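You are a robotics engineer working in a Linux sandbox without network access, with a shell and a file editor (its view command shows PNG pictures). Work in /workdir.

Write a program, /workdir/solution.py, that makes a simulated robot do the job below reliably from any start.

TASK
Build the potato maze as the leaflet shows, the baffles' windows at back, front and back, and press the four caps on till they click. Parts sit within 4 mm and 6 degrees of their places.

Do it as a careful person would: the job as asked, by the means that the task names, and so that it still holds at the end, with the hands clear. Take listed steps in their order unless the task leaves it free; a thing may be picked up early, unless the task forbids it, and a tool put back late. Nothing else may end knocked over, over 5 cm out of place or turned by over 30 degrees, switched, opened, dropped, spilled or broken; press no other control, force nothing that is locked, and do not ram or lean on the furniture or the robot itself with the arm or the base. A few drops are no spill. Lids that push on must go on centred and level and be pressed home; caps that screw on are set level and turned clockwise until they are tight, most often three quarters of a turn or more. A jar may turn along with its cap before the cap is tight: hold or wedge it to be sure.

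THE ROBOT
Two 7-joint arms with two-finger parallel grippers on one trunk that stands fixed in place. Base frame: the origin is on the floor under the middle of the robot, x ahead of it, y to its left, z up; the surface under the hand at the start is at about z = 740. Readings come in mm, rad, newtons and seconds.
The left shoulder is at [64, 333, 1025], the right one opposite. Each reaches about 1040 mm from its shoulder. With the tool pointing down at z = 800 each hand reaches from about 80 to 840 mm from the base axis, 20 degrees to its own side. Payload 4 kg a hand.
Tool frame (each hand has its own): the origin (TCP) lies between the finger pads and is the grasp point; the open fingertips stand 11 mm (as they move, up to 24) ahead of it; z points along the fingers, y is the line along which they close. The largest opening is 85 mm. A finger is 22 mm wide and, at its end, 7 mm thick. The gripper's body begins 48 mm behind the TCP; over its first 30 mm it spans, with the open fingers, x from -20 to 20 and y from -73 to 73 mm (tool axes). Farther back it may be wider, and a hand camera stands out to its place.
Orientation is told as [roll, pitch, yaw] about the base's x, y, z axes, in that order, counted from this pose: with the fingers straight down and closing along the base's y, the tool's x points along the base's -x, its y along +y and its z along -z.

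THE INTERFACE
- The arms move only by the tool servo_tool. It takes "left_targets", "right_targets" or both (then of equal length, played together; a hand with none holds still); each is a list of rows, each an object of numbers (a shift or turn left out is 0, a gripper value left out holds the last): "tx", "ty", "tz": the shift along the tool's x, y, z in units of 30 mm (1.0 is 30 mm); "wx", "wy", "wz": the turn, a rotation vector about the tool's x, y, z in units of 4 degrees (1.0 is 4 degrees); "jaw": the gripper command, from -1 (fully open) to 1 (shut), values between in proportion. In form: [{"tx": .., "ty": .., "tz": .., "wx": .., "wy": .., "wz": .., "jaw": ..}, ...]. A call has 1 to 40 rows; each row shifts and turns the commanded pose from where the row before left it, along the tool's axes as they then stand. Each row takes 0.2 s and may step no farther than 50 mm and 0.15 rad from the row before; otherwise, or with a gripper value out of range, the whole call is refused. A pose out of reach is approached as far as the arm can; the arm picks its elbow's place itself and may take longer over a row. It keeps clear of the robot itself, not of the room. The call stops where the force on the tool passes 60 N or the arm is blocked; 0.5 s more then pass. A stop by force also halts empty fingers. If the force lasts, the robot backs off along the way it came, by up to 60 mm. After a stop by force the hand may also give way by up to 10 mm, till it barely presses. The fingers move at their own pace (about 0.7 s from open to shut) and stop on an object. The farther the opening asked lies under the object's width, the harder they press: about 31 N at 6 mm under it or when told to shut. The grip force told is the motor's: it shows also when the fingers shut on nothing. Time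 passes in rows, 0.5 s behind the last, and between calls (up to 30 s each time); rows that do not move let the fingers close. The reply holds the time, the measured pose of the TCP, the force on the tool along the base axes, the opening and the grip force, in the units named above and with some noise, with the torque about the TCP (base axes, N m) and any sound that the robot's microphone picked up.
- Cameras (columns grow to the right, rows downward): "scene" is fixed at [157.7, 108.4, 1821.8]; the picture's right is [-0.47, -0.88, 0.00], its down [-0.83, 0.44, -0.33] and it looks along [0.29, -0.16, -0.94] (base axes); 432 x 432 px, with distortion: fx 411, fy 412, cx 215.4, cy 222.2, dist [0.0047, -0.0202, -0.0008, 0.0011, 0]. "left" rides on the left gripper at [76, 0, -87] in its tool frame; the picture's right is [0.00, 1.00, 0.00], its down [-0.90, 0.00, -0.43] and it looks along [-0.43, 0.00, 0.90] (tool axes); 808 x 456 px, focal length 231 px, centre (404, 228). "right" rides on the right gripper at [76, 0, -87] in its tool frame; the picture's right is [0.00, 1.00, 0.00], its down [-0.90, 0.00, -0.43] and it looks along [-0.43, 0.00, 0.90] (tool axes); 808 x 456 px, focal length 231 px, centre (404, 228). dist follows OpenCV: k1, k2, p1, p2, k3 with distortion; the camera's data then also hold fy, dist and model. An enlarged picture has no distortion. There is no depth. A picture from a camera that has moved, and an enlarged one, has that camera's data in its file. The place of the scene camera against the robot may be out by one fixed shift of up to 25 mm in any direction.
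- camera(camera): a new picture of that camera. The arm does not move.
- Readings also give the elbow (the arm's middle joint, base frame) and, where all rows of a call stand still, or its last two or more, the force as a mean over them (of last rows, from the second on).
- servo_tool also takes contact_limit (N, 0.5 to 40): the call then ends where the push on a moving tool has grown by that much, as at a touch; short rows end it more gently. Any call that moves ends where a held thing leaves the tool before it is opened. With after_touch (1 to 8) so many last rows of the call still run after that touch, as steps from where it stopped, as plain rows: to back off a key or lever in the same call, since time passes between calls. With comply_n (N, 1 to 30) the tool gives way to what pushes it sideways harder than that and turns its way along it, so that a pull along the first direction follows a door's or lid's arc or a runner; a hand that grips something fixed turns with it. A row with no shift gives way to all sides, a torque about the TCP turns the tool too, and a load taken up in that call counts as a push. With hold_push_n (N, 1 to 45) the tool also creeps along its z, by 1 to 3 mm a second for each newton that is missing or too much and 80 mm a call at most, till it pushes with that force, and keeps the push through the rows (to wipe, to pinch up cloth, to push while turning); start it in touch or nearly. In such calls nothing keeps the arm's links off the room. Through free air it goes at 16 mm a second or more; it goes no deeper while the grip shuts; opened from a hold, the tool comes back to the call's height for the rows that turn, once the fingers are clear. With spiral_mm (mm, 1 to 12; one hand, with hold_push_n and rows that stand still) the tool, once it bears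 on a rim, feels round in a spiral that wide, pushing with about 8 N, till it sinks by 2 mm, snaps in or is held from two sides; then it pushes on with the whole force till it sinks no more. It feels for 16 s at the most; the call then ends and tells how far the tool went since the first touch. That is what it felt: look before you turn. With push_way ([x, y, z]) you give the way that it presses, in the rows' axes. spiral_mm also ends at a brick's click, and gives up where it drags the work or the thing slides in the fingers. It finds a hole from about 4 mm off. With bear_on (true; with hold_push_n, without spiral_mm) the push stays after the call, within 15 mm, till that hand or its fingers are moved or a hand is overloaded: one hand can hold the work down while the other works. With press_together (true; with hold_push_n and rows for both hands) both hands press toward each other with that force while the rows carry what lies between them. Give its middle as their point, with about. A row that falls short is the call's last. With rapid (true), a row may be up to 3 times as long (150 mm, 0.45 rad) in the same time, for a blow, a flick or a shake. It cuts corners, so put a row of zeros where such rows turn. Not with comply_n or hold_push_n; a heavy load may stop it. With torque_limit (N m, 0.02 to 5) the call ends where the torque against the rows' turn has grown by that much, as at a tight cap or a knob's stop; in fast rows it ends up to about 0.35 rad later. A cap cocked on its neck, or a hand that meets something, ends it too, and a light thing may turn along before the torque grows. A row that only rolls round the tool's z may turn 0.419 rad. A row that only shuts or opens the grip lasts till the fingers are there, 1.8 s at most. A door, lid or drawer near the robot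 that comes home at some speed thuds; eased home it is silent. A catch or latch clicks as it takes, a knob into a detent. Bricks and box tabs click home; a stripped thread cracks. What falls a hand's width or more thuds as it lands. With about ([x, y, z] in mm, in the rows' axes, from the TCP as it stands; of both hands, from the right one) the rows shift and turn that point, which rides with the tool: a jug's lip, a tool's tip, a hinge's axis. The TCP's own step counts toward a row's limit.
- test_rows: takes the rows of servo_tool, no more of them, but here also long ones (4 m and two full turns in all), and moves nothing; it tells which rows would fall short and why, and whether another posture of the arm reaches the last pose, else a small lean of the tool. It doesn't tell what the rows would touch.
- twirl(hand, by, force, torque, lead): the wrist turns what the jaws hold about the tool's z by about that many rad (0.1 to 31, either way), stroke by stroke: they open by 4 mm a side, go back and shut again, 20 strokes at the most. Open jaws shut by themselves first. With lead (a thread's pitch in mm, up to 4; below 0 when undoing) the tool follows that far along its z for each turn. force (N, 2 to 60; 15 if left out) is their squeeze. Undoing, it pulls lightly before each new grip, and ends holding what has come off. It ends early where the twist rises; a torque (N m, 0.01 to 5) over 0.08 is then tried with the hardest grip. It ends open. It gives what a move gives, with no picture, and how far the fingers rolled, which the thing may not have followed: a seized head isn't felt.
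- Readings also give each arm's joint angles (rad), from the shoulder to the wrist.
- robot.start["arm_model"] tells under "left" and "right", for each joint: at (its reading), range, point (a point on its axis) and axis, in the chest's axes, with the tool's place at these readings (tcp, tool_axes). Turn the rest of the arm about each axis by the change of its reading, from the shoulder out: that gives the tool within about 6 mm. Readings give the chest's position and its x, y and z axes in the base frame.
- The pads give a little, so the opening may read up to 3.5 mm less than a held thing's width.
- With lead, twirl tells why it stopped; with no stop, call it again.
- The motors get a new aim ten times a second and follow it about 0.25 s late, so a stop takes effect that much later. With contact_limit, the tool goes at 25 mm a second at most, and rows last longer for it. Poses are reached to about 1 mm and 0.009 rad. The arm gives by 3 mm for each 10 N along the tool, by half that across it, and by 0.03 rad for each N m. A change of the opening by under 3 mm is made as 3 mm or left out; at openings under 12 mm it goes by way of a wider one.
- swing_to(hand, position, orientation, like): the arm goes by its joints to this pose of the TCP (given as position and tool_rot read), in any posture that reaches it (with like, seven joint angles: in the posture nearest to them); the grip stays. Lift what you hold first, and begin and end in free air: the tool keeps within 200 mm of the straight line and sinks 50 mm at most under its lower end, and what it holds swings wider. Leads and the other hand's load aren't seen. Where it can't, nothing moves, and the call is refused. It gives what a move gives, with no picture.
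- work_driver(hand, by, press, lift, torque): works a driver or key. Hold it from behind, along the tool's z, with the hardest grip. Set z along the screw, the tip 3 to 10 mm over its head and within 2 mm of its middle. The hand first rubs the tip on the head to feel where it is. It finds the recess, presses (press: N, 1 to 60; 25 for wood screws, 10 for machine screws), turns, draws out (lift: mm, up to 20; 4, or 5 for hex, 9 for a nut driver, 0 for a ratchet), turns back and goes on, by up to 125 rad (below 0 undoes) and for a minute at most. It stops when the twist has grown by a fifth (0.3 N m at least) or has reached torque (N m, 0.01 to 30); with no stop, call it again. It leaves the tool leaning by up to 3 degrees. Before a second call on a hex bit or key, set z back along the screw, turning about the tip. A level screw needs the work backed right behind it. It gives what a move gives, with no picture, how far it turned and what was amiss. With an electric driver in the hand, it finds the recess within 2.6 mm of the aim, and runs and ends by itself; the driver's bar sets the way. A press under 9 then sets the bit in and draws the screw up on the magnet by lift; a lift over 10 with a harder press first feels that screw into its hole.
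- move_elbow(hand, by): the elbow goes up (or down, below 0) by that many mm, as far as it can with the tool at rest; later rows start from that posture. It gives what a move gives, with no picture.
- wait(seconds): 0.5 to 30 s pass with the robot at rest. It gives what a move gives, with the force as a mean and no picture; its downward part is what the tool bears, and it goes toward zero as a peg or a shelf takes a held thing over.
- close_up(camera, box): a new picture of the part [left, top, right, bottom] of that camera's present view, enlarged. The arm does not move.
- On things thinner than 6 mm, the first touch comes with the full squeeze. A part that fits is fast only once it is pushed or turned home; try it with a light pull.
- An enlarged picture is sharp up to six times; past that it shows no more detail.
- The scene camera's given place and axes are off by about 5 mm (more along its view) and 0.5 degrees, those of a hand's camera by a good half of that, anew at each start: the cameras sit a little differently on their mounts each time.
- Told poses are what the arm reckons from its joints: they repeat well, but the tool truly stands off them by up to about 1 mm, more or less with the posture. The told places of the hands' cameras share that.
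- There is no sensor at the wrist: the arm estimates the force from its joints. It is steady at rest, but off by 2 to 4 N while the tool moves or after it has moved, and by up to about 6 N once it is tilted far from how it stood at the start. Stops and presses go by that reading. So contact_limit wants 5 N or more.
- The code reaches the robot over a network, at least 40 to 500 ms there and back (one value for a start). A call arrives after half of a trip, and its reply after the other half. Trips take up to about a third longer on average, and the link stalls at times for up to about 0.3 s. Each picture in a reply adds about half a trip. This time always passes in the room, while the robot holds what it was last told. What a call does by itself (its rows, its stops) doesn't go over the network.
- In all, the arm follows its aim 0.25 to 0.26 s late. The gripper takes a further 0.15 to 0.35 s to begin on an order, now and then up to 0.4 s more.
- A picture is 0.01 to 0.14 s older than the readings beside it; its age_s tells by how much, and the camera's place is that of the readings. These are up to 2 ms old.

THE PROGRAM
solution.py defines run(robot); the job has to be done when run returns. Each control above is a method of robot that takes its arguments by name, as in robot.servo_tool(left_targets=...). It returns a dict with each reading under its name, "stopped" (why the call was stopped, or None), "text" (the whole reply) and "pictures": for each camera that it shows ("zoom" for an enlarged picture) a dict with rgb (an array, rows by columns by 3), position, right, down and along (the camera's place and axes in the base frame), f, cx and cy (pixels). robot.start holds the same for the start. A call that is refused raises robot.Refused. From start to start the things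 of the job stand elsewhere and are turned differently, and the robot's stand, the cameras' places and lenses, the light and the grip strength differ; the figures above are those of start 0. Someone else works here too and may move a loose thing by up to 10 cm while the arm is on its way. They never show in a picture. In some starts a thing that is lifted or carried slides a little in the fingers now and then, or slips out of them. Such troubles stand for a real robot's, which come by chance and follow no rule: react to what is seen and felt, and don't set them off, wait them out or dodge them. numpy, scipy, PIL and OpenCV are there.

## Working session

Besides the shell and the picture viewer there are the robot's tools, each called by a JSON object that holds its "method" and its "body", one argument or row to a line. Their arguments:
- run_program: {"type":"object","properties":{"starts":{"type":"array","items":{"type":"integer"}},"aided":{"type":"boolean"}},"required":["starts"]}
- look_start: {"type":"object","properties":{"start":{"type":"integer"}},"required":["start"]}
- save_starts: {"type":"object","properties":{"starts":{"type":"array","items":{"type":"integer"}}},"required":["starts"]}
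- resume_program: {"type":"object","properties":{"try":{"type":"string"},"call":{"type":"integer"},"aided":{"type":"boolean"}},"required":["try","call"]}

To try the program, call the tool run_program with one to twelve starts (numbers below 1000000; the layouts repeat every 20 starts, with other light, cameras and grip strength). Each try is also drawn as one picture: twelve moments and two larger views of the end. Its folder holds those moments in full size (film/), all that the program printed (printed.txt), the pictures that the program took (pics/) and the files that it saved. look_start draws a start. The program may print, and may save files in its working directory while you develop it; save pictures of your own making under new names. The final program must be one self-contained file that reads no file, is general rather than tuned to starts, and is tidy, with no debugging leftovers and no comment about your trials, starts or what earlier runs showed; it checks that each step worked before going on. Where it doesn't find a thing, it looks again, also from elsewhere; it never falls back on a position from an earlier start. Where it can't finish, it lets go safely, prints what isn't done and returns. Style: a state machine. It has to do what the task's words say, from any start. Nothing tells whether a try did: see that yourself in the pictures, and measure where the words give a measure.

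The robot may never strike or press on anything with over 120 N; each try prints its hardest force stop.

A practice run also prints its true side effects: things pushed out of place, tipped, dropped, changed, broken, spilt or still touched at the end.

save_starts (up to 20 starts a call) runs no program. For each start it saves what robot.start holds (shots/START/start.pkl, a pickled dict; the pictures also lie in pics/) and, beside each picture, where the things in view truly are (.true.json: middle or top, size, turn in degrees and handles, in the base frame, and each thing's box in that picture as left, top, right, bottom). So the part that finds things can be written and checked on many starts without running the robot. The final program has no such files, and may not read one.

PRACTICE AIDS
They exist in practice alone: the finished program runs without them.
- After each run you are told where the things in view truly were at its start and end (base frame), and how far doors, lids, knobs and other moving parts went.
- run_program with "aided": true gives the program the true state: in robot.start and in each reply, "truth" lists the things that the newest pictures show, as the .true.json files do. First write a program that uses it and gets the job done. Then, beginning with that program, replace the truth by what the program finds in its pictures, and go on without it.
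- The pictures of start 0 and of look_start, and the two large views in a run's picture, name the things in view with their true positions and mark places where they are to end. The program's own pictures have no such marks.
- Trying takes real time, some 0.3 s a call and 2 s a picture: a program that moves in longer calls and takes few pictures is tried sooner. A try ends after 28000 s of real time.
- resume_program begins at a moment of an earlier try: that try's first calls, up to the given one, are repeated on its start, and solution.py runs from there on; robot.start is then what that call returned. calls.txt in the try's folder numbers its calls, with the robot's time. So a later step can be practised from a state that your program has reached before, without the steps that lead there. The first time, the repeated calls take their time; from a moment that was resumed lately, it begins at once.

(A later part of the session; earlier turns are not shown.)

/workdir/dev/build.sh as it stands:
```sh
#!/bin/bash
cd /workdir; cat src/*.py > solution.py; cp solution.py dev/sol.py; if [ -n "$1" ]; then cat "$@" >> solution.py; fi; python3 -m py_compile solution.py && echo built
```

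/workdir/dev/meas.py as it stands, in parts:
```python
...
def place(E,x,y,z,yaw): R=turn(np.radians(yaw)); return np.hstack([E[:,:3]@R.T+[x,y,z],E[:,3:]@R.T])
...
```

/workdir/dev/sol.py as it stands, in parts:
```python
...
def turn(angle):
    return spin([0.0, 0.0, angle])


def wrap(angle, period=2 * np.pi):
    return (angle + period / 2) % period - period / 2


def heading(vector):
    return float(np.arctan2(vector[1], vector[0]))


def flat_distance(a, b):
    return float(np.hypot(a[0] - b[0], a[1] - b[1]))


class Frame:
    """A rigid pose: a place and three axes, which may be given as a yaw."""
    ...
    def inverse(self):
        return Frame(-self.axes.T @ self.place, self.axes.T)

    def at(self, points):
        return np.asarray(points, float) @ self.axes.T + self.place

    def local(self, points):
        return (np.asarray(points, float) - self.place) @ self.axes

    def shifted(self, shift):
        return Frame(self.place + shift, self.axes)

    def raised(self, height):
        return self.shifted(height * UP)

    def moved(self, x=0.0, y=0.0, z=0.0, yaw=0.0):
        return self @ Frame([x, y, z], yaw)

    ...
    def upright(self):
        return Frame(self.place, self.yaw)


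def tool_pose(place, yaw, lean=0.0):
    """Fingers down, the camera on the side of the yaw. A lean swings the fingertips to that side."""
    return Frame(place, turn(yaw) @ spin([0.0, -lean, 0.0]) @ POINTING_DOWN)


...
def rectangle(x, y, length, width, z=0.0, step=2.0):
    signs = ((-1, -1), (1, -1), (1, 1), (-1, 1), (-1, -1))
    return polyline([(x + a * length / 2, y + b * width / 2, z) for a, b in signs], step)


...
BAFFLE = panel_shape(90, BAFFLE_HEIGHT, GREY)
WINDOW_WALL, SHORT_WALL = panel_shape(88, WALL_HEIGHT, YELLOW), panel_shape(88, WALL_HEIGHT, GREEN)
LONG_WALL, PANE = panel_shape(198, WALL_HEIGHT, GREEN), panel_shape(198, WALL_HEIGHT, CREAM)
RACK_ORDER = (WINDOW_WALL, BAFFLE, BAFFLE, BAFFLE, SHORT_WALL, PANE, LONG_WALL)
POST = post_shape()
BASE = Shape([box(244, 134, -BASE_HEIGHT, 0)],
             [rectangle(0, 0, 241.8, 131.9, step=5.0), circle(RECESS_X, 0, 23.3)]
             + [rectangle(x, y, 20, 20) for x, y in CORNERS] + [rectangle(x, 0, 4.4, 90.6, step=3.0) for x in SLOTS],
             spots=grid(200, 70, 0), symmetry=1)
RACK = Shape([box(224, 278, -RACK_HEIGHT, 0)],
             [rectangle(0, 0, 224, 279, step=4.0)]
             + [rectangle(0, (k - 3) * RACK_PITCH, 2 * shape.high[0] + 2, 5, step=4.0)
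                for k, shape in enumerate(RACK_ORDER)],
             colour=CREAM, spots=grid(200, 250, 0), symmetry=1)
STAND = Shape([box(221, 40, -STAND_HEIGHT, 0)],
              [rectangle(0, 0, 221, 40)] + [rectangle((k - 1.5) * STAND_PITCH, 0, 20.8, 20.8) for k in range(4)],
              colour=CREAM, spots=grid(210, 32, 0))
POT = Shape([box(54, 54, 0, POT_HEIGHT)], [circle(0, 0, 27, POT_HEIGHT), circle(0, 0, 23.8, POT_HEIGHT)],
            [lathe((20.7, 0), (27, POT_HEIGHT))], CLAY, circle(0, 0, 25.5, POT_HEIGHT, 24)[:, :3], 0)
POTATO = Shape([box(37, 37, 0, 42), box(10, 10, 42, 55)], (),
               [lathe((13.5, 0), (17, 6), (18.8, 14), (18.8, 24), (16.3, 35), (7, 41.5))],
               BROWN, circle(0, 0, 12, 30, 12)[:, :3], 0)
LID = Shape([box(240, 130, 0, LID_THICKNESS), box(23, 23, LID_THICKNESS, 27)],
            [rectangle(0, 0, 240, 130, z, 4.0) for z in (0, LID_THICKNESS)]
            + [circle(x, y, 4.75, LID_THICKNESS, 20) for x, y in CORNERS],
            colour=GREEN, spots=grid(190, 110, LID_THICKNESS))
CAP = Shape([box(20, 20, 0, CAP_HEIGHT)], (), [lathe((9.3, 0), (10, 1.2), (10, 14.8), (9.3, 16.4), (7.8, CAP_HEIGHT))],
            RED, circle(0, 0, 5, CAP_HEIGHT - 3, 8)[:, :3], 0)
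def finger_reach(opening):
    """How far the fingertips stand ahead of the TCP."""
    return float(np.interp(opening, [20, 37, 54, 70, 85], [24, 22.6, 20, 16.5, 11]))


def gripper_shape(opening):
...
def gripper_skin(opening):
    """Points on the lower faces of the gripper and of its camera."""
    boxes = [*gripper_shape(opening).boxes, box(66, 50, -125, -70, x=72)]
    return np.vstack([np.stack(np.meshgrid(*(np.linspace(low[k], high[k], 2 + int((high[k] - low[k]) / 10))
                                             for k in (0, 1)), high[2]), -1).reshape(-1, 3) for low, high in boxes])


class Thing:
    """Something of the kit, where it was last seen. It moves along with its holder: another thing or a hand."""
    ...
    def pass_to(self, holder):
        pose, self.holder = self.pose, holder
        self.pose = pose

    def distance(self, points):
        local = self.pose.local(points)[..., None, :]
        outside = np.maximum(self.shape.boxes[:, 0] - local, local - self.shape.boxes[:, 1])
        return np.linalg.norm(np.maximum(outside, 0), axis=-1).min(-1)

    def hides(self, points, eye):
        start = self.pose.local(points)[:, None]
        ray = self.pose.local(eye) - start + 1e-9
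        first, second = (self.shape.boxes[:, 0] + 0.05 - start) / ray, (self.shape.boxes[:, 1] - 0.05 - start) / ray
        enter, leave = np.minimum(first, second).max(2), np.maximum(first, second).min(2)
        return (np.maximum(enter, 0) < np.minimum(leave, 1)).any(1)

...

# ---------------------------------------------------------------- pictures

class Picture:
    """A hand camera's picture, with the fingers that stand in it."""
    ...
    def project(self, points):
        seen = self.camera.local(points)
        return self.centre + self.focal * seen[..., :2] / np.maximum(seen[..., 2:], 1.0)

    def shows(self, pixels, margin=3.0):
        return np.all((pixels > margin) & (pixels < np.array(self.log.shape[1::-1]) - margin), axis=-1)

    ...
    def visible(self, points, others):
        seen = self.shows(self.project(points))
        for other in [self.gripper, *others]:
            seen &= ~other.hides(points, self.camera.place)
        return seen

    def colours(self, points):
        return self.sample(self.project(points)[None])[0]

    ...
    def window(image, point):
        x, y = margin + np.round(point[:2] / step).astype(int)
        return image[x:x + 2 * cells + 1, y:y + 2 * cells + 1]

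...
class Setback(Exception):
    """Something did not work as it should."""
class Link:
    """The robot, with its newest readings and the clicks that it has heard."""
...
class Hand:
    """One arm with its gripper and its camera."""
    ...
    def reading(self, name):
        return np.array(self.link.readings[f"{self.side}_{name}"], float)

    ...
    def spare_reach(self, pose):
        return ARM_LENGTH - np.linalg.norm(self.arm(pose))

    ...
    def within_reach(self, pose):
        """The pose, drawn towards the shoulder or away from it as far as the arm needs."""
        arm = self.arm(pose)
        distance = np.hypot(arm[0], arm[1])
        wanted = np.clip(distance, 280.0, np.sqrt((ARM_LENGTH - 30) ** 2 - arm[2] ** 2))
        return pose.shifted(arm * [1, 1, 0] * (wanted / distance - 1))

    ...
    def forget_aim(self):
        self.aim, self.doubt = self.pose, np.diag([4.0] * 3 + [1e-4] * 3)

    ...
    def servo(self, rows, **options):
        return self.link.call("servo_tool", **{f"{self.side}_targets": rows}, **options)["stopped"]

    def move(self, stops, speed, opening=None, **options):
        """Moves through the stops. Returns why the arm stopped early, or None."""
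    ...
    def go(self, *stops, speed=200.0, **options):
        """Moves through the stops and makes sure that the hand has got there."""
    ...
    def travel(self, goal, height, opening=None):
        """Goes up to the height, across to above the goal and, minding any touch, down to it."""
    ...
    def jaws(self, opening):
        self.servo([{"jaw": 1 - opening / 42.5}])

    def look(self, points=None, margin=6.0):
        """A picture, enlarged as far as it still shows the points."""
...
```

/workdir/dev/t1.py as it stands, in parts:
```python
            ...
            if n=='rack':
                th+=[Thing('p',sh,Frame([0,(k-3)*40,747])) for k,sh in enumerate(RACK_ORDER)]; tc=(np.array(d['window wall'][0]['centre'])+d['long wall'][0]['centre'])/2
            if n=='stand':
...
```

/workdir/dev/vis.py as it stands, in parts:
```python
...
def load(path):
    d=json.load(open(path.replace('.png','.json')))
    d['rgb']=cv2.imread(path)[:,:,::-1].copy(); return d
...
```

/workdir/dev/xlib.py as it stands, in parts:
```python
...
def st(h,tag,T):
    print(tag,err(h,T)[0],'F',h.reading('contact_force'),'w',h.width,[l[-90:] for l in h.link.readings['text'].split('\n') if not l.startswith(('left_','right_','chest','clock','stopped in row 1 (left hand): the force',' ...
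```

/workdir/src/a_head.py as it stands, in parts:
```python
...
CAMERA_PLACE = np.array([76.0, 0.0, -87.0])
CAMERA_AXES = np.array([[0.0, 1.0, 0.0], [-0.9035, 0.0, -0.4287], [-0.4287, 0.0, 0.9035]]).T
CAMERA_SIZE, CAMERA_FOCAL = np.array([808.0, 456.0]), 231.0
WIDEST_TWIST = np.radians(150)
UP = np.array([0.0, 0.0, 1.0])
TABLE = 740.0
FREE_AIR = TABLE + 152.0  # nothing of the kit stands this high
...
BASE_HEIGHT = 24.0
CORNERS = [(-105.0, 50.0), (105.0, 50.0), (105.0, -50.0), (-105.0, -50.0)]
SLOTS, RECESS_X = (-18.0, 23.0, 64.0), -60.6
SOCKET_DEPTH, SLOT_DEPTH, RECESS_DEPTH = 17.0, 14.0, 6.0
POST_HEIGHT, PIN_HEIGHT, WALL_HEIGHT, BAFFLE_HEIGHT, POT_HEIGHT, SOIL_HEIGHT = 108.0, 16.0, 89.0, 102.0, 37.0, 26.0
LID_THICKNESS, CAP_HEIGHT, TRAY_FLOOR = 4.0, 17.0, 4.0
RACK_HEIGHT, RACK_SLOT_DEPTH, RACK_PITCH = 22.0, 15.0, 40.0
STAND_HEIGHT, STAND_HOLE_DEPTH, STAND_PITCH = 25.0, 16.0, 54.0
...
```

View /workdir/v/a.png

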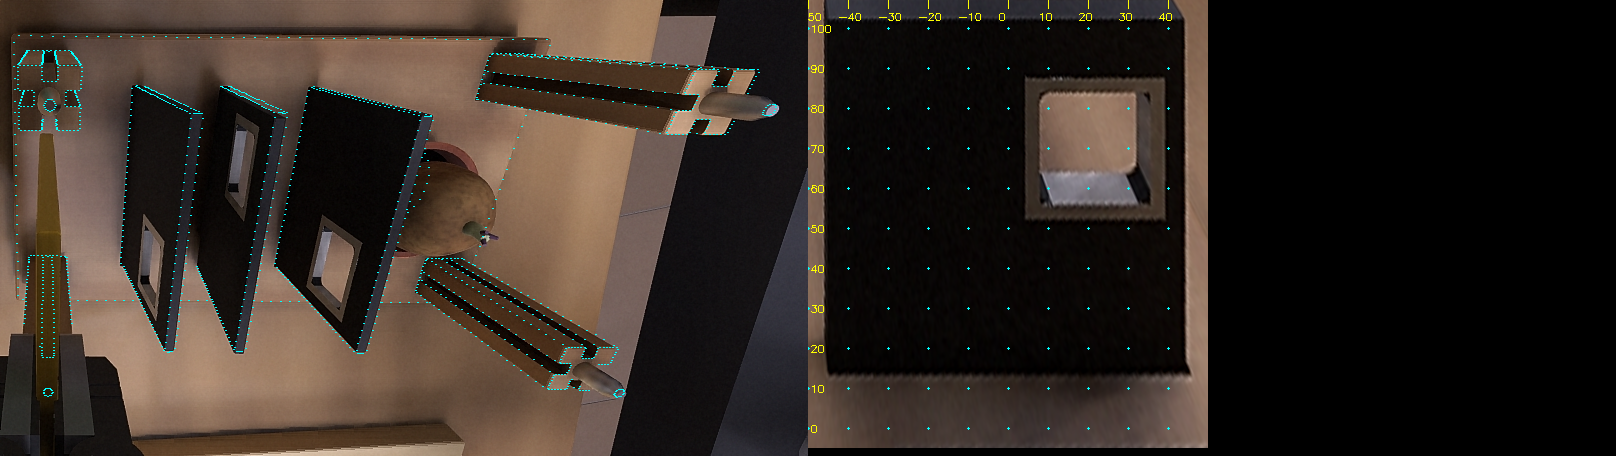

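```bash
cd /workdir && cat > src/f_bench.py <<'E'


# ---------------------------------------------------------------- what is where

# How far a thing may be from where it is thought to be: mm along and rad about its own axes.
ROUGHLY = np.array([3.0, 3.0, 3.0, 0.005, 0.005, 0.025])
STANDING = np.array([1.5, 1.5, 0.3, 0.0, 0.0, 0.012])
IN_SLOT = np.array([0.7, 0.4, 0.3, 0.04, 0.002, 0.005])
IN_SOCKET = np.array([0.3, 0.3, 0.3, 0.012, 0.012, 0.012])
MOUNTING = np.array([3.0, 3.0, 3.0, 0.006, 0.006, 0.006])
FAIR_FIT, GOOD_FIT = 0.5, 0.75


class Bench:
    """The things on the table, and the hands that look at them."""

    def __init__(self, link):
        self.hands = [Hand(link, "left"), Hand(link, "right")]
        self.base, self.rack, self.stand = Thing("base", BASE), Thing("rack", RACK), Thing("post stand", STAND)
        self.pot, self.potato, self.lid = Thing("pot", POT), Thing("potato", POTATO), Thing("lid", LID)
        self.caps = [Thing(f"cap {k + 1}", CAP) for k in range(4)]
        self.posts = [Thing(f"post {k + 1}", POST, Frame([(k - 1.5) * STAND_PITCH, 0, -STAND_HOLE_DEPTH]), self.stand)
                      for k in range(4)]
        names = ("window wall", "baffle 1", "baffle 2", "baffle 3", "short wall", "clear pane", "long wall")
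        self.panels = [Thing(name, shape, Frame([0, (k - 3) * RACK_PITCH, -RACK_SLOT_DEPTH]), self.rack)
                       for k, (name, shape) in enumerate(zip(names, RACK_ORDER))]
        self.kit = [self.base, self.rack, self.stand, self.lid, self.pot, self.potato, *self.caps, *self.posts, *self.panels]
        self.calibrated = set()

    @property
    def things(self):
        """Those whose places are known."""
        return [thing for thing in self.kit if (thing.holder.offset if thing.holder in self.kit else thing.offset)]

    def fit(self, thing, pictures, spread, pivot=None):
        spread = spread * np.r_[np.ones(5), bool(thing.shape.symmetry), np.ones(len(spread) - 6)]
        return fit(thing, pictures, spread, self.things, pivot)

    def confirm(self, thing, pictures, spread, least=FAIR_FIT):
        """Refines the thing's pose if the pictures show it about there."""
        before = thing.offset
        if self.fit(thing, pictures, spread) >= least:
            return True
        thing.offset = before
        return False

    def recognise(self, thing, picture, centre, radius):
        """Looks for a thing that stands by itself: where it was, else anywhere within the radius."""
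        before, shape = thing.offset, thing.shape
        spread = STANDING if picture.hand in self.calibrated else ROUGHLY
        if before and self.confirm(thing, [picture], spread, GOOD_FIT):
            return True
        height = {BASE: BASE_HEIGHT, RACK: RACK_HEIGHT, STAND: STAND_HEIGHT}.get(shape, TRAY_FLOOR)
        thing.offset = Frame([0, 0, TABLE + height])
        yaws = np.radians(np.arange(0, 360 / shape.symmetry, 3)) if shape.symmetry else [0.0]
        group = [thing] + [other for other in self.kit if other.holder is thing]
        twins = [other.pose.place for other in self.things if other.shape is shape and other is not thing]
        best, best_pose = FAIR_FIT, None
        for score, pose in search(group, picture, centre, radius, yaws, 3 + len(twins)):
            if score > (0.18 if shape.symmetry else 0.35) and all(flat_distance(pose.place, p) > 15 for p in twins):
                thing.offset = pose
                support = self.fit(thing, [picture], np.maximum(spread, 1.6 * STANDING))
                if support + 0.5 * score - 0.2 > best:
                    best, best_pose = support + 0.5 * score - 0.2, thing.pose.upright()
        thing.offset = best_pose or before
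        return best_pose is not None

    def review(self, picture):
        """Brings all that stands by itself up to date with a wide picture. Returns what it has found."""
        found = []
        for thing in self.kit:
            if thing.holder is None:
                known = thing.offset is not None
                if known and not picture.shows(picture.project(thing.pose.place)):
                    continue
                centre, radius = (thing.pose.place, 140) if known else (picture.camera.place, 380)
                if self.recognise(thing, picture, centre, radius):
                    found.append(thing)
        return found

    def take_turn(self, hand):
        """Gets the other hand out of this one's way."""
        for other in self.hands:
            if other is not hand:
                self.park(other)

    def park(self, hand):
        rest = tool_pose(hand.shoulder + [340, hand.outward * 190, 0], hand.outward * 1.2)
        if np.linalg.norm(hand.pose.place - rest.place) > 15:
            hand.travel(rest, self.safe_height(hand))

    def safe_height(self, hand):
        """Where the TCP must be for the fingers, and what they hold, to pass over everything."""
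        held = [thing.pose.place[2] for thing in self.things if thing.holder is hand]
        return FREE_AIR + max([26.0] + [hand.pose.place[2] - foot for foot in held])

    def find(self, thing, hand=None):
        """Looks for a thing from above, from one place after another."""
        if thing.offset:
            spots = [thing.pose.place[:2] + shift for shift in ([0, 0], [-70, 70], [70, -70])]
        else:
            spots = [(480, y) for y in (100, -280, 380, -100, -480, 560)]
        for spot, twist in zip(spots, (1.4, -1.4) * 3):
            looker = hand or min(self.hands, key=lambda each: flat_distance(each.shoulder, spot))
            yaw = heading(spot - looker.shoulder[:2]) + twist * looker.outward
            self.take_turn(looker)
            looker.travel(looker.within_reach(tool_pose([*spot, TABLE + 280], yaw).moved(x=-70)), self.safe_height(looker))
            if thing in self.review(looker.look()):
                return
        raise Setback(f"the {thing.name} is nowhere to be seen")

    def calibrate(self, hand, thing):
        """Finds how the hand's camera sits on its mount, from four views of a flat thing."""
        self.take_turn(hand)
        bearing, pictures = heading(thing.pose.place - hand.shoulder), []
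        side = np.sign(hand.twist(hand.pose))
        for twist, height, back, aside in ((2.0, 200, 50, 40), (0.9, 260, 50, -70), (-0.3, 185, 60, 0), (-1.4, 220, 50, 70)):
            pose = tool_pose([*thing.pose.place[:2], TABLE + height], bearing + side * twist).moved(-back, aside)
            hand.travel(hand.within_reach(pose), self.safe_height(hand))
            pictures.append(hand.look(thing.corners, margin=12))
        self.fit(thing, pictures, np.r_[3.0, 3.0, 0.0, 0.0, 0.0, 0.02, MOUNTING])
        if self.fit(thing, pictures, np.r_[1.0, 1.0, 0.0, 0.0, 0.0, 0.005, MOUNTING / 3]) < GOOD_FIT:
            hand.mount = np.zeros(6)
            self.find(thing, hand)
            raise Setback(f"the {hand.side} camera's views of the {thing.name} do not agree")
        self.calibrated.add(hand)

    def view(self, hand, pose, points, least_shift=0.0):
        """Moves to the spot around the pose that shows the points best, and takes a picture of them."""
        def worth(tool):
            camera = tool @ Frame(CAMERA_PLACE, CAMERA_AXES)
            seen = camera.local(points)
            shown = np.all(abs(seen[:, :2]) < 0.46 * CAMERA_SIZE / CAMERA_FOCAL * seen[:, 2:], axis=1)
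            for thing in [Thing("gripper", gripper, Frame([0, 0, 0]), hand), *self.things]:
                posed = Thing(thing.name, thing.shape, tool @ thing.offset) if thing.holder is hand else thing
                shown &= ~posed.hides(points, camera.place)
            return np.mean(shown / np.linalg.norm(seen, axis=1)) * (1 - flat_distance(tool.place, pose.place) / 700)

        gripper = gripper_shape(hand.width)
        shifts = [turn(pose.yaw + k * np.pi / 4) @ [length, 0, 0]
                  for length in (0, 35, 70, 130) if length >= least_shift for k in range(8 if length else 1)]
        hand.travel(max((hand.within_reach(pose.shifted(shift)) for shift in shifts), key=worth), self.safe_height(hand))
        return hand.look(np.vstack([points + [x, y, 0] for x in (-25, 25) for y in (-25, 25)]))

    def clearance(self, skins, part):
        """For each set of points, its distance from all but the part."""
        near = [thing for thing in self.things if thing is not part and thing.distance(skins[0, :1])[0] < 200]
        return np.min([np.full(len(skins), 99.0)] + [thing.distance(skins).min(1) for thing in near], axis=0)
E
cat > src/g_build.py <<'E'


# ---------------------------------------------------------------- the job

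class Grip:
    """How a kind of part is held: the heights above its foot of the pads' contact and of the fingertips,
    its width, and the openings for taking it and for letting it go."""

    def __init__(self, contact, lowest, width, opening, release):
        self.contact, self.lowest, self.width, self.opening, self.release = contact, lowest, width, opening, release

    def tool(self, yaw, lean):
        """The tool's pose in the part's frame."""
        overlap = (self.contact - self.lowest - 11 * np.sin(lean)) / np.cos(lean)
        return tool_pose([0, 0, self.contact], yaw, lean).moved(z=overlap - finger_reach(self.width))


WALL_GRIP = Grip(76, 61, 4, 22, 14)
GRIPS = {POT: Grip(34, 24, 53, 72, 68), POTATO: Grip(25, 16, 37, 56, 50), BAFFLE: Grip(87, 72, 4, 22, 14),
         POST: Grip(94, 78, 20, 38, 30), LID: Grip(17, 7, 23, 42, 38), CAP: Grip(11, 3.5, 20, 36, 30),
         WINDOW_WALL: WALL_GRIP, SHORT_WALL: WALL_GRIP, LONG_WALL: WALL_GRIP, PANE: WALL_GRIP}


class Step:
    """One part, its seat in the maze's frame, how deep it is led into it, and the posts that lead it."""

    def __init__(self, part, place, yaw, depth, guides=()):
        self.part, self.seat, self.depth, self.guides = part, Frame(place, np.radians(yaw)), depth, guides
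        self.grip, self.home = GRIPS[part.shape], (part.holder, part.offset)


def leaflet(bench):
    """The steps in the leaflet's order. A baffle's own x points to its window."""
    window, *baffles, short, pane, long = bench.panels
    posts, post_top = bench.posts, POST_HEIGHT - SOCKET_DEPTH
    return [Step(bench.pot, [RECESS_X, 0, -RECESS_DEPTH], 0, RECESS_DEPTH),
            Step(bench.potato, [RECESS_X, 0, SOIL_HEIGHT - RECESS_DEPTH], 0, POT_HEIGHT - SOIL_HEIGHT),
            *(Step(baffle, [x, 0, -SLOT_DEPTH], yaw, SLOT_DEPTH) for baffle, x, yaw in zip(baffles, SLOTS, (90, -90, 90))),
            *(Step(post, [x, y, -SOCKET_DEPTH], 0, SOCKET_DEPTH) for post, (x, y) in zip(posts, CORNERS)),
            Step(window, [105, 0, 0], 90, post_top, posts[1:3]),
            Step(short, [-105, 0, 0], 90, post_top, posts[::3]),
            Step(long, [0, 50, 0], 0, post_top, posts[:2]),
            Step(pane, [0, -50, 0], 0, post_top, posts[2:]),
            Step(bench.lid, [0, 0, post_top], 0, PIN_HEIGHT, posts),
            *(Step(cap, [x, y, post_top + LID_THICKNESS + 1], 0, PIN_HEIGHT - LID_THICKNESS - 1, [post])
              for cap, post, (x, y) in zip(bench.caps, posts, CORNERS))]


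def turns(symmetry):
    return np.linspace(0, 2 * np.pi, symmetry or 24, endpoint=False)


def window_points(side):
    return np.array([(side * x, y, z) for x in range(7, 38, 3) for y in (-2.1, 2.1) for z in (85, 81)], float)


class Builder:
    """A state machine: each state is a method that returns the next state."""

    def __init__(self, robot):
        self.link = Link(robot)
        self.bench = Bench(self.link)
        self.steps, self.unpressed = leaflet(self.bench), []
        self.hand, self.grasp, self.setbacks, self.clicks = self.bench.hands[0], None, 0, 0

    def run(self):
        state = self.survey
        while state:
            try:
                state = state()
            except Setback as setback:
                print(f"Setback: {setback}.")
                self.setbacks += 1
                state = None if state == self.give_up else self.recover if self.setbacks < 7 else self.give_up
        for step in self.steps:
            print(f"Not done: the {step.part.name} is not in its place.")
        for cap in self.unpressed:
            print(f"Not done: {cap.name} has not clicked.")
        if not self.steps and not self.unpressed:
            print("The potato maze is built.")

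    # ---- helpers

    @property
    def step(self):
        return self.steps[0]

    def holding(self):
        return bool(self.steps) and self.step.part.holder is self.hand and self.hand.width > self.step.grip.width / 2

    def check_hold(self):
        if not self.holding():
            raise Setback(f"the {self.step.part.name} is not in the fingers")

    def rise(self):
        height = self.bench.safe_height(self.hand) - self.hand.aim.place[2]
        if height > 0:
            self.hand.go(self.hand.aim.raised(min(height, 22)), self.hand.aim.raised(height), speed=(50, 150))

    def strain(self, hand, tools, opening, lift):
        """How awkward each tool pose is: for the arm's reach, for the wrist and for the room around the fingers."""
        skin = gripper_skin(opening)
        cost = 3 * np.maximum(0, 10 - self.bench.clearance(np.array([tool.at(skin) for tool in tools]), self.step.part)) ** 2
        for k, tool in enumerate(tools):
            spare, twist, arm = hand.spare_reach(tool.raised(lift)), abs(hand.twist(tool)), hand.arm(tool)
            cost[k] += 3 * max(0, 35 - spare) + 1000 * max(0, 8 - spare) + 0.5 * max(0, 280 - np.hypot(*arm[:2]))
            cost[k] += 2 * twist ** 2 + 1000 * (twist > WIDEST_TWIST - 1.2 * tool.lean)
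        return cost

    def best_seating(self, hand, grasp, seat):
        """The least awkward of the tool poses that put the part into the seat, and its strain."""
        shape = self.step.part.shape
        tools = [seat.moved(yaw=yaw) @ grasp for yaw in turns(1 if shape is BAFFLE else shape.symmetry)]
        cost = self.strain(hand, tools, self.step.grip.release, FREE_AIR - seat.place[2])
        inward = self.bench.base.pose.place - seat.place
        cost += [-0.08 * inward @ turn(tool.yaw)[:, 0] for tool in tools]
        return tools[np.argmin(cost)], cost.min()

    def plan_grasp(self, hands):
        """Chooses the hand, and the tool's pose in the part's frame, that suit both taking and seating it."""
        part, grip, options = self.step.part, self.step.grip, []
        start, seat = part.pose.upright(), self.bench.base.pose @ self.step.seat
        for hand in hands:
            for lean in np.radians([0, 12, 22, 32, 40]):
                grasps = [grip.tool(yaw, lean) for yaw in turns(part.shape.symmetry * (2 if part.shape is LID else 1))]
                costs = self.strain(hand, [start @ grasp for grasp in grasps], grip.opening, FREE_AIR - start.place[2])
                for k in np.argsort(costs)[:4 if part.shape.symmetry else 1]:
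                    cost = costs[k] + self.best_seating(hand, grasps[k], seat)[1]
                    options.append((cost + 70 * lean + 15 * (hand is not self.hand), hand, grasps[k]))
        _, self.hand, self.grasp = min(options, key=lambda option: option[0])

    def locate_part(self, picture):
        bench, part = self.bench, self.step.part
        lead = part.holder or part
        if not bench.recognise(lead, picture, lead.pose.place, 130):
            return False
        return part is lead or bench.confirm(part, [picture], self.play(part), self.least_fit(part))

    @staticmethod
    def play(part):
        return IN_SOCKET if part.shape is POST else IN_SLOT if part.shape in RACK_ORDER else STANDING

    @staticmethod
    def least_fit(part):
        return {PANE: 0.2, POTATO: 0.35}.get(part.shape, FAIR_FIT)

    def window_side(self, baffle, picture):
        """1 if the baffle's window is where its pose says, -1 if at its other end."""
        light = []
        for side in (1, -1):
            points = baffle.pose.at(window_points(side))
            points = points[picture.visible(points, self.bench.things)]
            if len(points) < 6:
                raise Setback(f"the window of {baffle.name} is hidden")
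            light.append(picture.colours(points).mean())
        if abs(light[0] - light[1]) < 0.2:
            raise Setback(f"the window of {baffle.name} cannot be made out")
        return np.sign(light[0] - light[1])

    def measure_hold(self):
        """Finds how the part lies in the fingers, which hold it true across but let it slide along the pads."""
        hand, part = self.hand, self.step.part
        picture, before = hand.look(part.corners), part.offset
        swivel = 0.02 if part.shape is LID else 0.004
        pivot = Frame(part.pose.at([0, 0, self.step.grip.contact]), hand.pose.yaw)
        support = self.bench.fit(part, [picture], np.array([1.2, 0.5, 1.2, 0.004, 0.012, swivel]), pivot)
        if support < GOOD_FIT:
            near, part.offset = part.offset, before
            if self.bench.fit(part, [picture], np.array([4.0, 0.5, 4.0, 0.004, 0.07, 3 * swivel]), pivot) < support + 0.1:
                part.offset = near
        return picture

    def top_points(self, things):
        return np.vstack([thing.pose.at(rectangle(0, 0, *(0.9 * (thing.shape.high - thing.shape.low)[:2]),
                                                  thing.shape.high[2] + 0.1, 6.0)[:, :3]) for thing in things])

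    def seat(self):
        """The part's seat, moved to where the tops of its posts really are."""
        base, step = self.bench.base, self.step
        if not step.guides:
            return base.pose @ step.seat
        height = step.seat.place[2] + step.depth + SOCKET_DEPTH
        tops = np.array([complex(*post.offset.at([0, 0, height])[:2]) for post in step.guides])
        places = np.array([complex(*CORNERS[self.bench.posts.index(post)]) for post in step.guides])
        yaw = np.angle(np.vdot(places - places.mean(), tops - tops.mean()))
        shift = tops.mean() - places.mean()
        return base.pose @ Frame(step.seat.place + [shift.real, shift.imag, 0], step.seat.yaw + yaw)

    # ---- states

    def survey(self):
        bench = self.bench
        if not bench.things:
            for hand in bench.hands:
                bench.review(Picture(self.link.readings["pictures"][hand.side], hand))
        for thing in bench.kit:
            if thing not in bench.things:
                bench.find(thing)
        return self.calibrate

    def calibrate(self):
        for hand, thing in zip(self.bench.hands, (self.bench.base, self.bench.lid)):
            if hand not in self.bench.calibrated:
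                self.hand = hand
                self.bench.calibrate(hand, thing)
        self.bench.review(self.hand.look())
        return self.choose

    def choose(self):
        self.setbacks = 0
        return self.approach if self.steps else self.press if self.unpressed else self.clear_away

    def approach(self):
        bench, part = self.bench, self.step.part
        self.plan_grasp(bench.hands)
        hand = self.hand
        bench.take_turn(hand)
        above = part.pose.upright() @ self.grasp
        above = above.raised(bench.safe_height(hand) - above.place[2])
        aside = turn(part.pose.yaw)[:, 1] * (60 if part.shape in RACK_ORDER else 0)
        hand.travel(hand.within_reach(above.shifted(-aside)), bench.safe_height(hand), self.step.grip.opening)
        self.first_look = hand.look(np.vstack([(part.holder or part).corners, part.corners]), margin=25)
        before = part.pose
        if not self.locate_part(self.first_look):
            raise Setback(f"the {part.name} is not where it was")
        if part.shape is BAFFLE and self.window_side(part, self.first_look) < 0:
            part.pose = part.pose.moved(yaw=np.pi)
        if flat_distance(before.place, part.pose.place) > 12:
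            bench.review(hand.look())
            return self.approach
        return self.take

    def take(self):
        hand, part, grip = self.hand, self.step.part, self.step.grip
        self.plan_grasp([hand])
        hover = part.shape.high[2] - grip.lowest + 10
        hand.travel((part.pose.upright() @ self.grasp).raised(hover), self.bench.safe_height(hand))
        picture = hand.look(part.corners, margin=15)
        if not self.bench.confirm(part, [picture], self.play(part), self.least_fit(part)):
            raise Setback(f"the {part.name} has gone from under the hand")
        self.bench.confirm(part, [self.first_look, picture], self.play(part), self.least_fit(part))
        tool = part.pose.upright() @ self.grasp
        hand.go(tool.raised(hover - 6), tool, contact_limit=9)
        hand.jaws(0)
        if abs(hand.width - grip.width) > 3:
            raise Setback(f"the fingers have not closed on the {part.name}")
        shift = hand.pose.local(part.pose.place)[0] * hand.pose.axes[:, 0]
        shift += hand.pose.local(part.pose.place)[2] * hand.pose.axes[:, 2]
        part.pose = Frame(hand.pose.place + shift, hand.pose.axes @ self.grasp.axes.T)
        part.pass_to(hand)
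        self.rise()
        self.check_hold()
        self.measure_hold()
        return self.align

    def align(self):
        bench, hand, step = self.bench, self.hand, self.step
        tool, _ = self.best_seating(hand, step.part.offset.inverse(), self.seat())
        if step.guides:
            points = self.top_points(step.guides)
        else:
            points = bench.base.pose.at(BASE.edges[::4, :3]) + 0.1 * UP
        before = bench.base.pose
        picture = bench.view(hand, tool.raised(bench.safe_height(hand) - tool.place[2]), points)
        self.check_hold()
        if not bench.recognise(bench.base, picture, before.place, 130):
            bench.find(bench.base, hand)
            raise Setback("the maze was not where it had been")
        if np.linalg.norm(bench.base.pose.at(BASE.corners) - before.at(BASE.corners), axis=1).max() > 15:
            return self.align
        for post in step.guides:
            bench.confirm(post, [picture], IN_SOCKET)
        return self.insert

    def insert(self):
        bench, hand, step = self.bench, self.hand, self.step
        tool, _ = self.best_seating(hand, step.part.offset.inverse(), self.seat())
        hand.travel(tool.raised(step.depth + 12), bench.safe_height(hand))
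        self.check_hold()
        picture = self.measure_hold()
        if not step.guides:
            bench.confirm(bench.base, [picture], STANDING / 3, GOOD_FIT)
        tool, _ = self.best_seating(hand, step.part.offset.inverse(), self.seat())
        hand.go(tool.raised(step.depth + 3), contact_limit=8)
        tool = tool.shifted(0.7 * (hand.aim.place - hand.pose.place) * [1, 1, 0])
        hand.move([tool.raised(max(step.depth - 5, 4)), tool.raised(3), tool.raised(-4)], (8, 25, 10), contact_limit=7)
        if hand.pose.place[2] - tool.place[2] > max(2.5, step.depth - 4):
            down = (hand.pose.axes.T @ -UP).tolist()
            hand.servo([{"tx": 0.0}] * 3, hold_push_n=10, spiral_mm=3, push_way=down)
            hand.forget_aim()
        height = hand.pose.place[2] - tool.place[2]
        if 2.5 < height < step.depth - 2:
            hand.move([hand.aim.raised(-height - 4)], 15, contact_limit=12)
        self.check_hold()
        if abs(hand.pose.place[2] - tool.place[2]) > 2.5:
            raise Setback(f"the {step.part.name} has not gone into its seat")
        return self.let_go

    def let_go(self):
        bench, hand, step = self.bench, self.hand, self.step
        part, seat = step.part, self.seat()
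        hand.jaws(step.grip.release)
        part.pass_to(bench.base)
        part.pose = Frame(seat.place, seat.yaw + (part.pose.yaw - seat.yaw) * (part.shape.symmetry == 0))
        self.rise()
        return self.inspect

    def inspect(self):
        bench, hand, part = self.bench, self.hand, self.step.part
        points = self.top_points([part])
        if part.shape is BAFFLE:
            points = part.pose.at(np.vstack([window_points(1), window_points(-1)])[::2] * [1, 1, 0.9])
        picture = bench.view(hand, hand.aim, points)
        bench.confirm(bench.base, [picture], STANDING / 2, GOOD_FIT)
        if not bench.confirm(part, [picture], self.play(part), 0.7 * self.least_fit(part)):
            raise Setback(f"the {part.name} is not to be seen in its seat")
        if part.shape is CAP:
            self.unpressed.append(part)
        self.steps.pop(0)
        return self.choose

    def press(self):
        bench, cap = self.bench, self.unpressed[0]
        self.hand = hand = min(bench.hands, key=lambda each: flat_distance(each.shoulder, cap.pose.place))
        bench.take_turn(hand)
        bearing = heading(cap.pose.place - hand.shoulder)
        yaw = bearing + np.clip(wrap(heading(bench.base.pose.place - cap.pose.place) - bearing), -2.0, 2.0)
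        hand.jaws(0)
        picture = bench.view(hand, tool_pose([*cap.pose.place[:2], bench.safe_height(hand) + 20], yaw), self.top_points([cap]))
        if not bench.confirm(cap, [picture], STANDING):
            bench.find(bench.base, hand)
            raise Setback(f"{cap.name} is not where it was put")
        tool, clicks = tool_pose(cap.pose.at([0, 0, CAP_HEIGHT + finger_reach(0)]), yaw), self.link.clicks
        hand.travel(tool.raised(6), bench.safe_height(hand))
        idle = hand.reading("contact_force")
        for depth in range(2, 21, 2):
            stopped = hand.servo([{"tz": (8 if depth == 2 else 2) / 60}] * 2 + [{"tz": 0.0}] * 2)
            if stopped or self.link.clicks > clicks or np.linalg.norm(hand.reading("contact_force") - idle) > 49:
                break
        hand.aim = tool.raised(-depth)
        self.rise()
        if self.link.clicks == clicks:
            raise Setback(f"{cap.name} has not clicked")
        self.unpressed.pop(0)
        return self.choose

    def clear_away(self):
        for hand in self.bench.hands:
            self.bench.park(hand)

    def recover(self):
        bench, hand = self.bench, self.hand
        if self.holding():
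            self.rise()
            return self.align
        part = self.step.part if self.steps else None
        if part and part.holder is hand:
            part.holder, part.offset = self.step.home
        elif part and hand.width < self.step.grip.release - 4:
            hand.jaws(self.step.grip.opening)
        self.rise()
        if len(bench.calibrated) < 2:
            return self.survey
        if not part:
            return self.press if self.unpressed else self.clear_away
        if part.holder is bench.base:
            return self.inspect
        bench.find(part.holder or part)
        return self.approach

    def give_up(self):
        if self.holding():
            self.rise()
            holder, offset = self.step.home
            tool = (holder.pose @ offset if holder else offset) @ self.step.part.offset.inverse()
            self.hand.travel(tool.raised(25), self.bench.safe_height(self.hand))
            self.hand.move([tool.raised(-5)], 12, contact_limit=7)
            self.hand.jaws(self.step.grip.release)
            self.step.part.pass_to(None)
        self.rise()
        return self.clear_away()


def run(robot):
    Builder(robot).run()
E
python3 - <<'E'
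def sub(path,a,b):
    s=open(path).read(); assert a in s,(path,a); open(path,'w').write(s.replace(a,b,1))
sub('/workdir/src/g_build.py','''        shift = hand.pose.local(part.pose.place)[0] * hand.pose.axes[:, 0]
        shift += hand.pose.local(part.pose.place)[2] * hand.pose.axes[:, 2]
        part.pose = Frame(hand.pose.place + shift, hand.pose.axes @ self.grasp.axes.T)
        part.pass_to(hand)
''','''        self.step.home = part.holder, part.offset
        part.holder, part.offset = hand, Frame(hand.pose.local(part.pose.place) * [1, 0, 1], self.grasp.axes.T)
''')
E
cat > dev/log.py <<'E'


# ======== development logging (not part of the final program)
import json as _json, time as _time, traceback as _tb
np.set_printoptions(precision=2, suppress=True, linewidth=220)
_S = dict(n=0, truth={}, B=None, log=None, stop=None)
def _w(*a):
    _S['log'].write(' '.join(str(x) for x in a) + '\n'); _S['log'].flush()
def _f(F): return f"{F.place}{np.degrees(Rotation.from_matrix(F.axes).as_euler('xyz'))}"
def _dump(F): return None if F is None else [F.place.tolist(), F.axes.tolist()]
_call0 = Link.call
def _call(self, tool, **a):
    r = _call0(self, tool, **a); _S['n'] += 1
    if tool == 'servo_tool':
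        side = 'left' if 'left_targets' in a else 'right'
        o = {k: v for k, v in a.items() if 'targets' not in k}
        heard = [l for l in r['text'].splitlines() if 'heard' in l]
        _w(f"  #{_S['n']} t{r['clock']:.0f} {side[0]} {len(a[side + '_targets'])}r {o or ''} p{np.array(r[side + '_position'])} F{np.array(r[side + '_contact_force'])} w{r[side + '_gripper_width']} q{np.array(r[side + '_joint angles'])}", r['stopped'] or '', heard or '')
    if r.get('truth'):
        T = r['truth']; T = T.get('things', T) if isinstance(T, dict) else T
        _S['last_truth'] = T
        if tool != 'servo_tool':
            _S['tf'].write(_json.dumps([_S['n'], T]) + '\n'); _S['tf'].flush()
    return r
Link.call = _call
_pic0 = Picture.__init__
def _pic(self, data, hand):
    _pic0(self, data, hand); self.n = _S['n']; b = _S['B'].bench
    _S['pf'].write(_json.dumps(dict(n=self.n, side=hand.side, mount=hand.mount.tolist(), width=hand.width, tool=_dump(hand.pose),
        things=[(t.name, getattr(t.holder, 'name', getattr(t.holder, 'side', None)), _dump(t.offset)) for t in b.kit])) + '\n'); _S['pf'].flush()
Picture.__init__ = _pic
_TN = {BASE: 'maze base', POT: 'clay pot', POTATO: 'seed potato', LID: 'maze lid', CAP: 'post cap', POST: 'corner post', BAFFLE: 'black baffle',
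       WINDOW_WALL: 'window wall', SHORT_WALL: 'short wall', LONG_WALL: 'long wall', PANE: 'clear pane'}
def _vs(thing):
    c = thing.pose.at((thing.shape.low + thing.shape.high) / 2)
    T = [t for t in _S.get('last_truth', []) if t['name'] == _TN.get(thing.shape)]
    if not T: return ''
    t = min(T, key=lambda t: np.linalg.norm(c - t['centre']))
    dy = np.degrees(wrap(thing.pose.yaw - np.radians(t['yaw']), 2 * np.pi / thing.shape.symmetry)) if thing.shape.symmetry else 0
    return f"TRUTH d{np.round(c - t['centre'], 1)} dyaw {dy:.1f} tilt {t['tilt']}"
_fit0 = fit
def fit(thing, pictures, spread, others=(), pivot=None):
    before = thing.pose; ref = pivot or before
    s = _fit0(thing, pictures, spread, others, pivot)
    d = ref.inverse() @ thing.pose @ before.inverse() @ ref
    _w(f"    fit {thing.name} {[p.n for p in pictures]} s{spread[0]:.1f} -> {s:.2f} d{_f(d)}", _vs(thing), pictures[0].hand.mount * [1, 1, 1, 1e3, 1e3, 1e3] if len(spread) > 6 else '')
    return s
_search0 = search
def search(things, picture, centre, radius, yaws, count=3):
    r = _search0(things, picture, centre, radius, yaws, count)
    _w(f"    search {things[0].name} [{picture.n}] r{radius}", [(round(s, 2), *np.round(p.place[:2]).tolist(), round(np.degrees(p.yaw))) for s, p in r]); return r
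def _state(name):
    f0 = getattr(Builder, name)
    def f(self):
        _w(f"== {name} {self.steps[0].part.name if self.steps else ''} #{_S['n']} t{self.link.readings['clock']:.0f} real{_time.time() - _S['t0']:.0f}")
        try: return f0(self)
        except Setback as e:
            _w('!! SETBACK', e); print(f"[#{_S['n']} {name}]", end=' '); raise
    setattr(Builder, name, f)
for _n in [n for n in 'survey calibrate approach take align insert let_go inspect press clear_away recover give_up retrieve review finish'.split() if hasattr(Builder, n)]: _state(_n)
_plan0 = Builder.plan_grasp
def _plan(self, *a):
    _plan0(self, *a); t = self.step.part.pose.upright() @ self.grasp
    _w(f"    plan {self.hand.side} lean {np.degrees(self.grasp.lean):.0f} twist {np.degrees(self.hand.twist(t)):.0f} spare {self.hand.spare_reach(t):.0f}")
Builder.plan_grasp = _plan
def run(robot):
    _S.update(log=open('log.txt', 'w'), pf=open('pics.jsonl', 'w'), tf=open('truth.jsonl', 'w'), t0=_time.time(), n=0)
    if robot.start.get('truth'):
        T = robot.start['truth']; _S['last_truth'] = T.get('things', T) if isinstance(T, dict) else T
    _S['B'] = Builder(robot)
    try: _S['B'].run()
    except Exception:
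        _w(_tb.format_exc()); raise
    print(f"calls {_S['n']} clock {_S['B'].link.readings['clock']:.0f} real {_time.time() - _S['t0']:.0f}")
E
dev/build.sh dev/log.py; cat runs/012_start7/calls.txt | head -5; python3 - <<'E'
import pickle
s=pickle.load(open('/workdir/shots/7/start.pkl','rb')); print({k:type(v).__name__ for k,v in s.items()})
E
```

```text
built
1 3.3 s servo_tool
2 6.6 s servo_tool
3 6.9 s close_up
4 9.1 s servo_tool
5 10.9 s servo_tool
{'stopped': 'NoneType', 'text': 'str', 'clock': 'float', 'left_position': 'list', 'left_tool_rot': 'list', 'left_contact_force': 'list', 'left_ft_torque': 'list', 'left_gripper_width': 'float', 'left_gripper_force': 'float', 'left_joint angles': 'list', 'left_elbow': 'list', 'right_position': 'list', 'right_tool_rot': 'list', 'right_contact_force': 'list', 'right_ft_torque': 'list', 'right_gripper_width': 'float', 'right_gripper_force': 'float', 'right_joint angles': 'list', 'right_elbow': 'list', 'chest position': 'list', 'chest axes': 'list', 'pictures': 'dict', 'arm_model': 'dict'}
```

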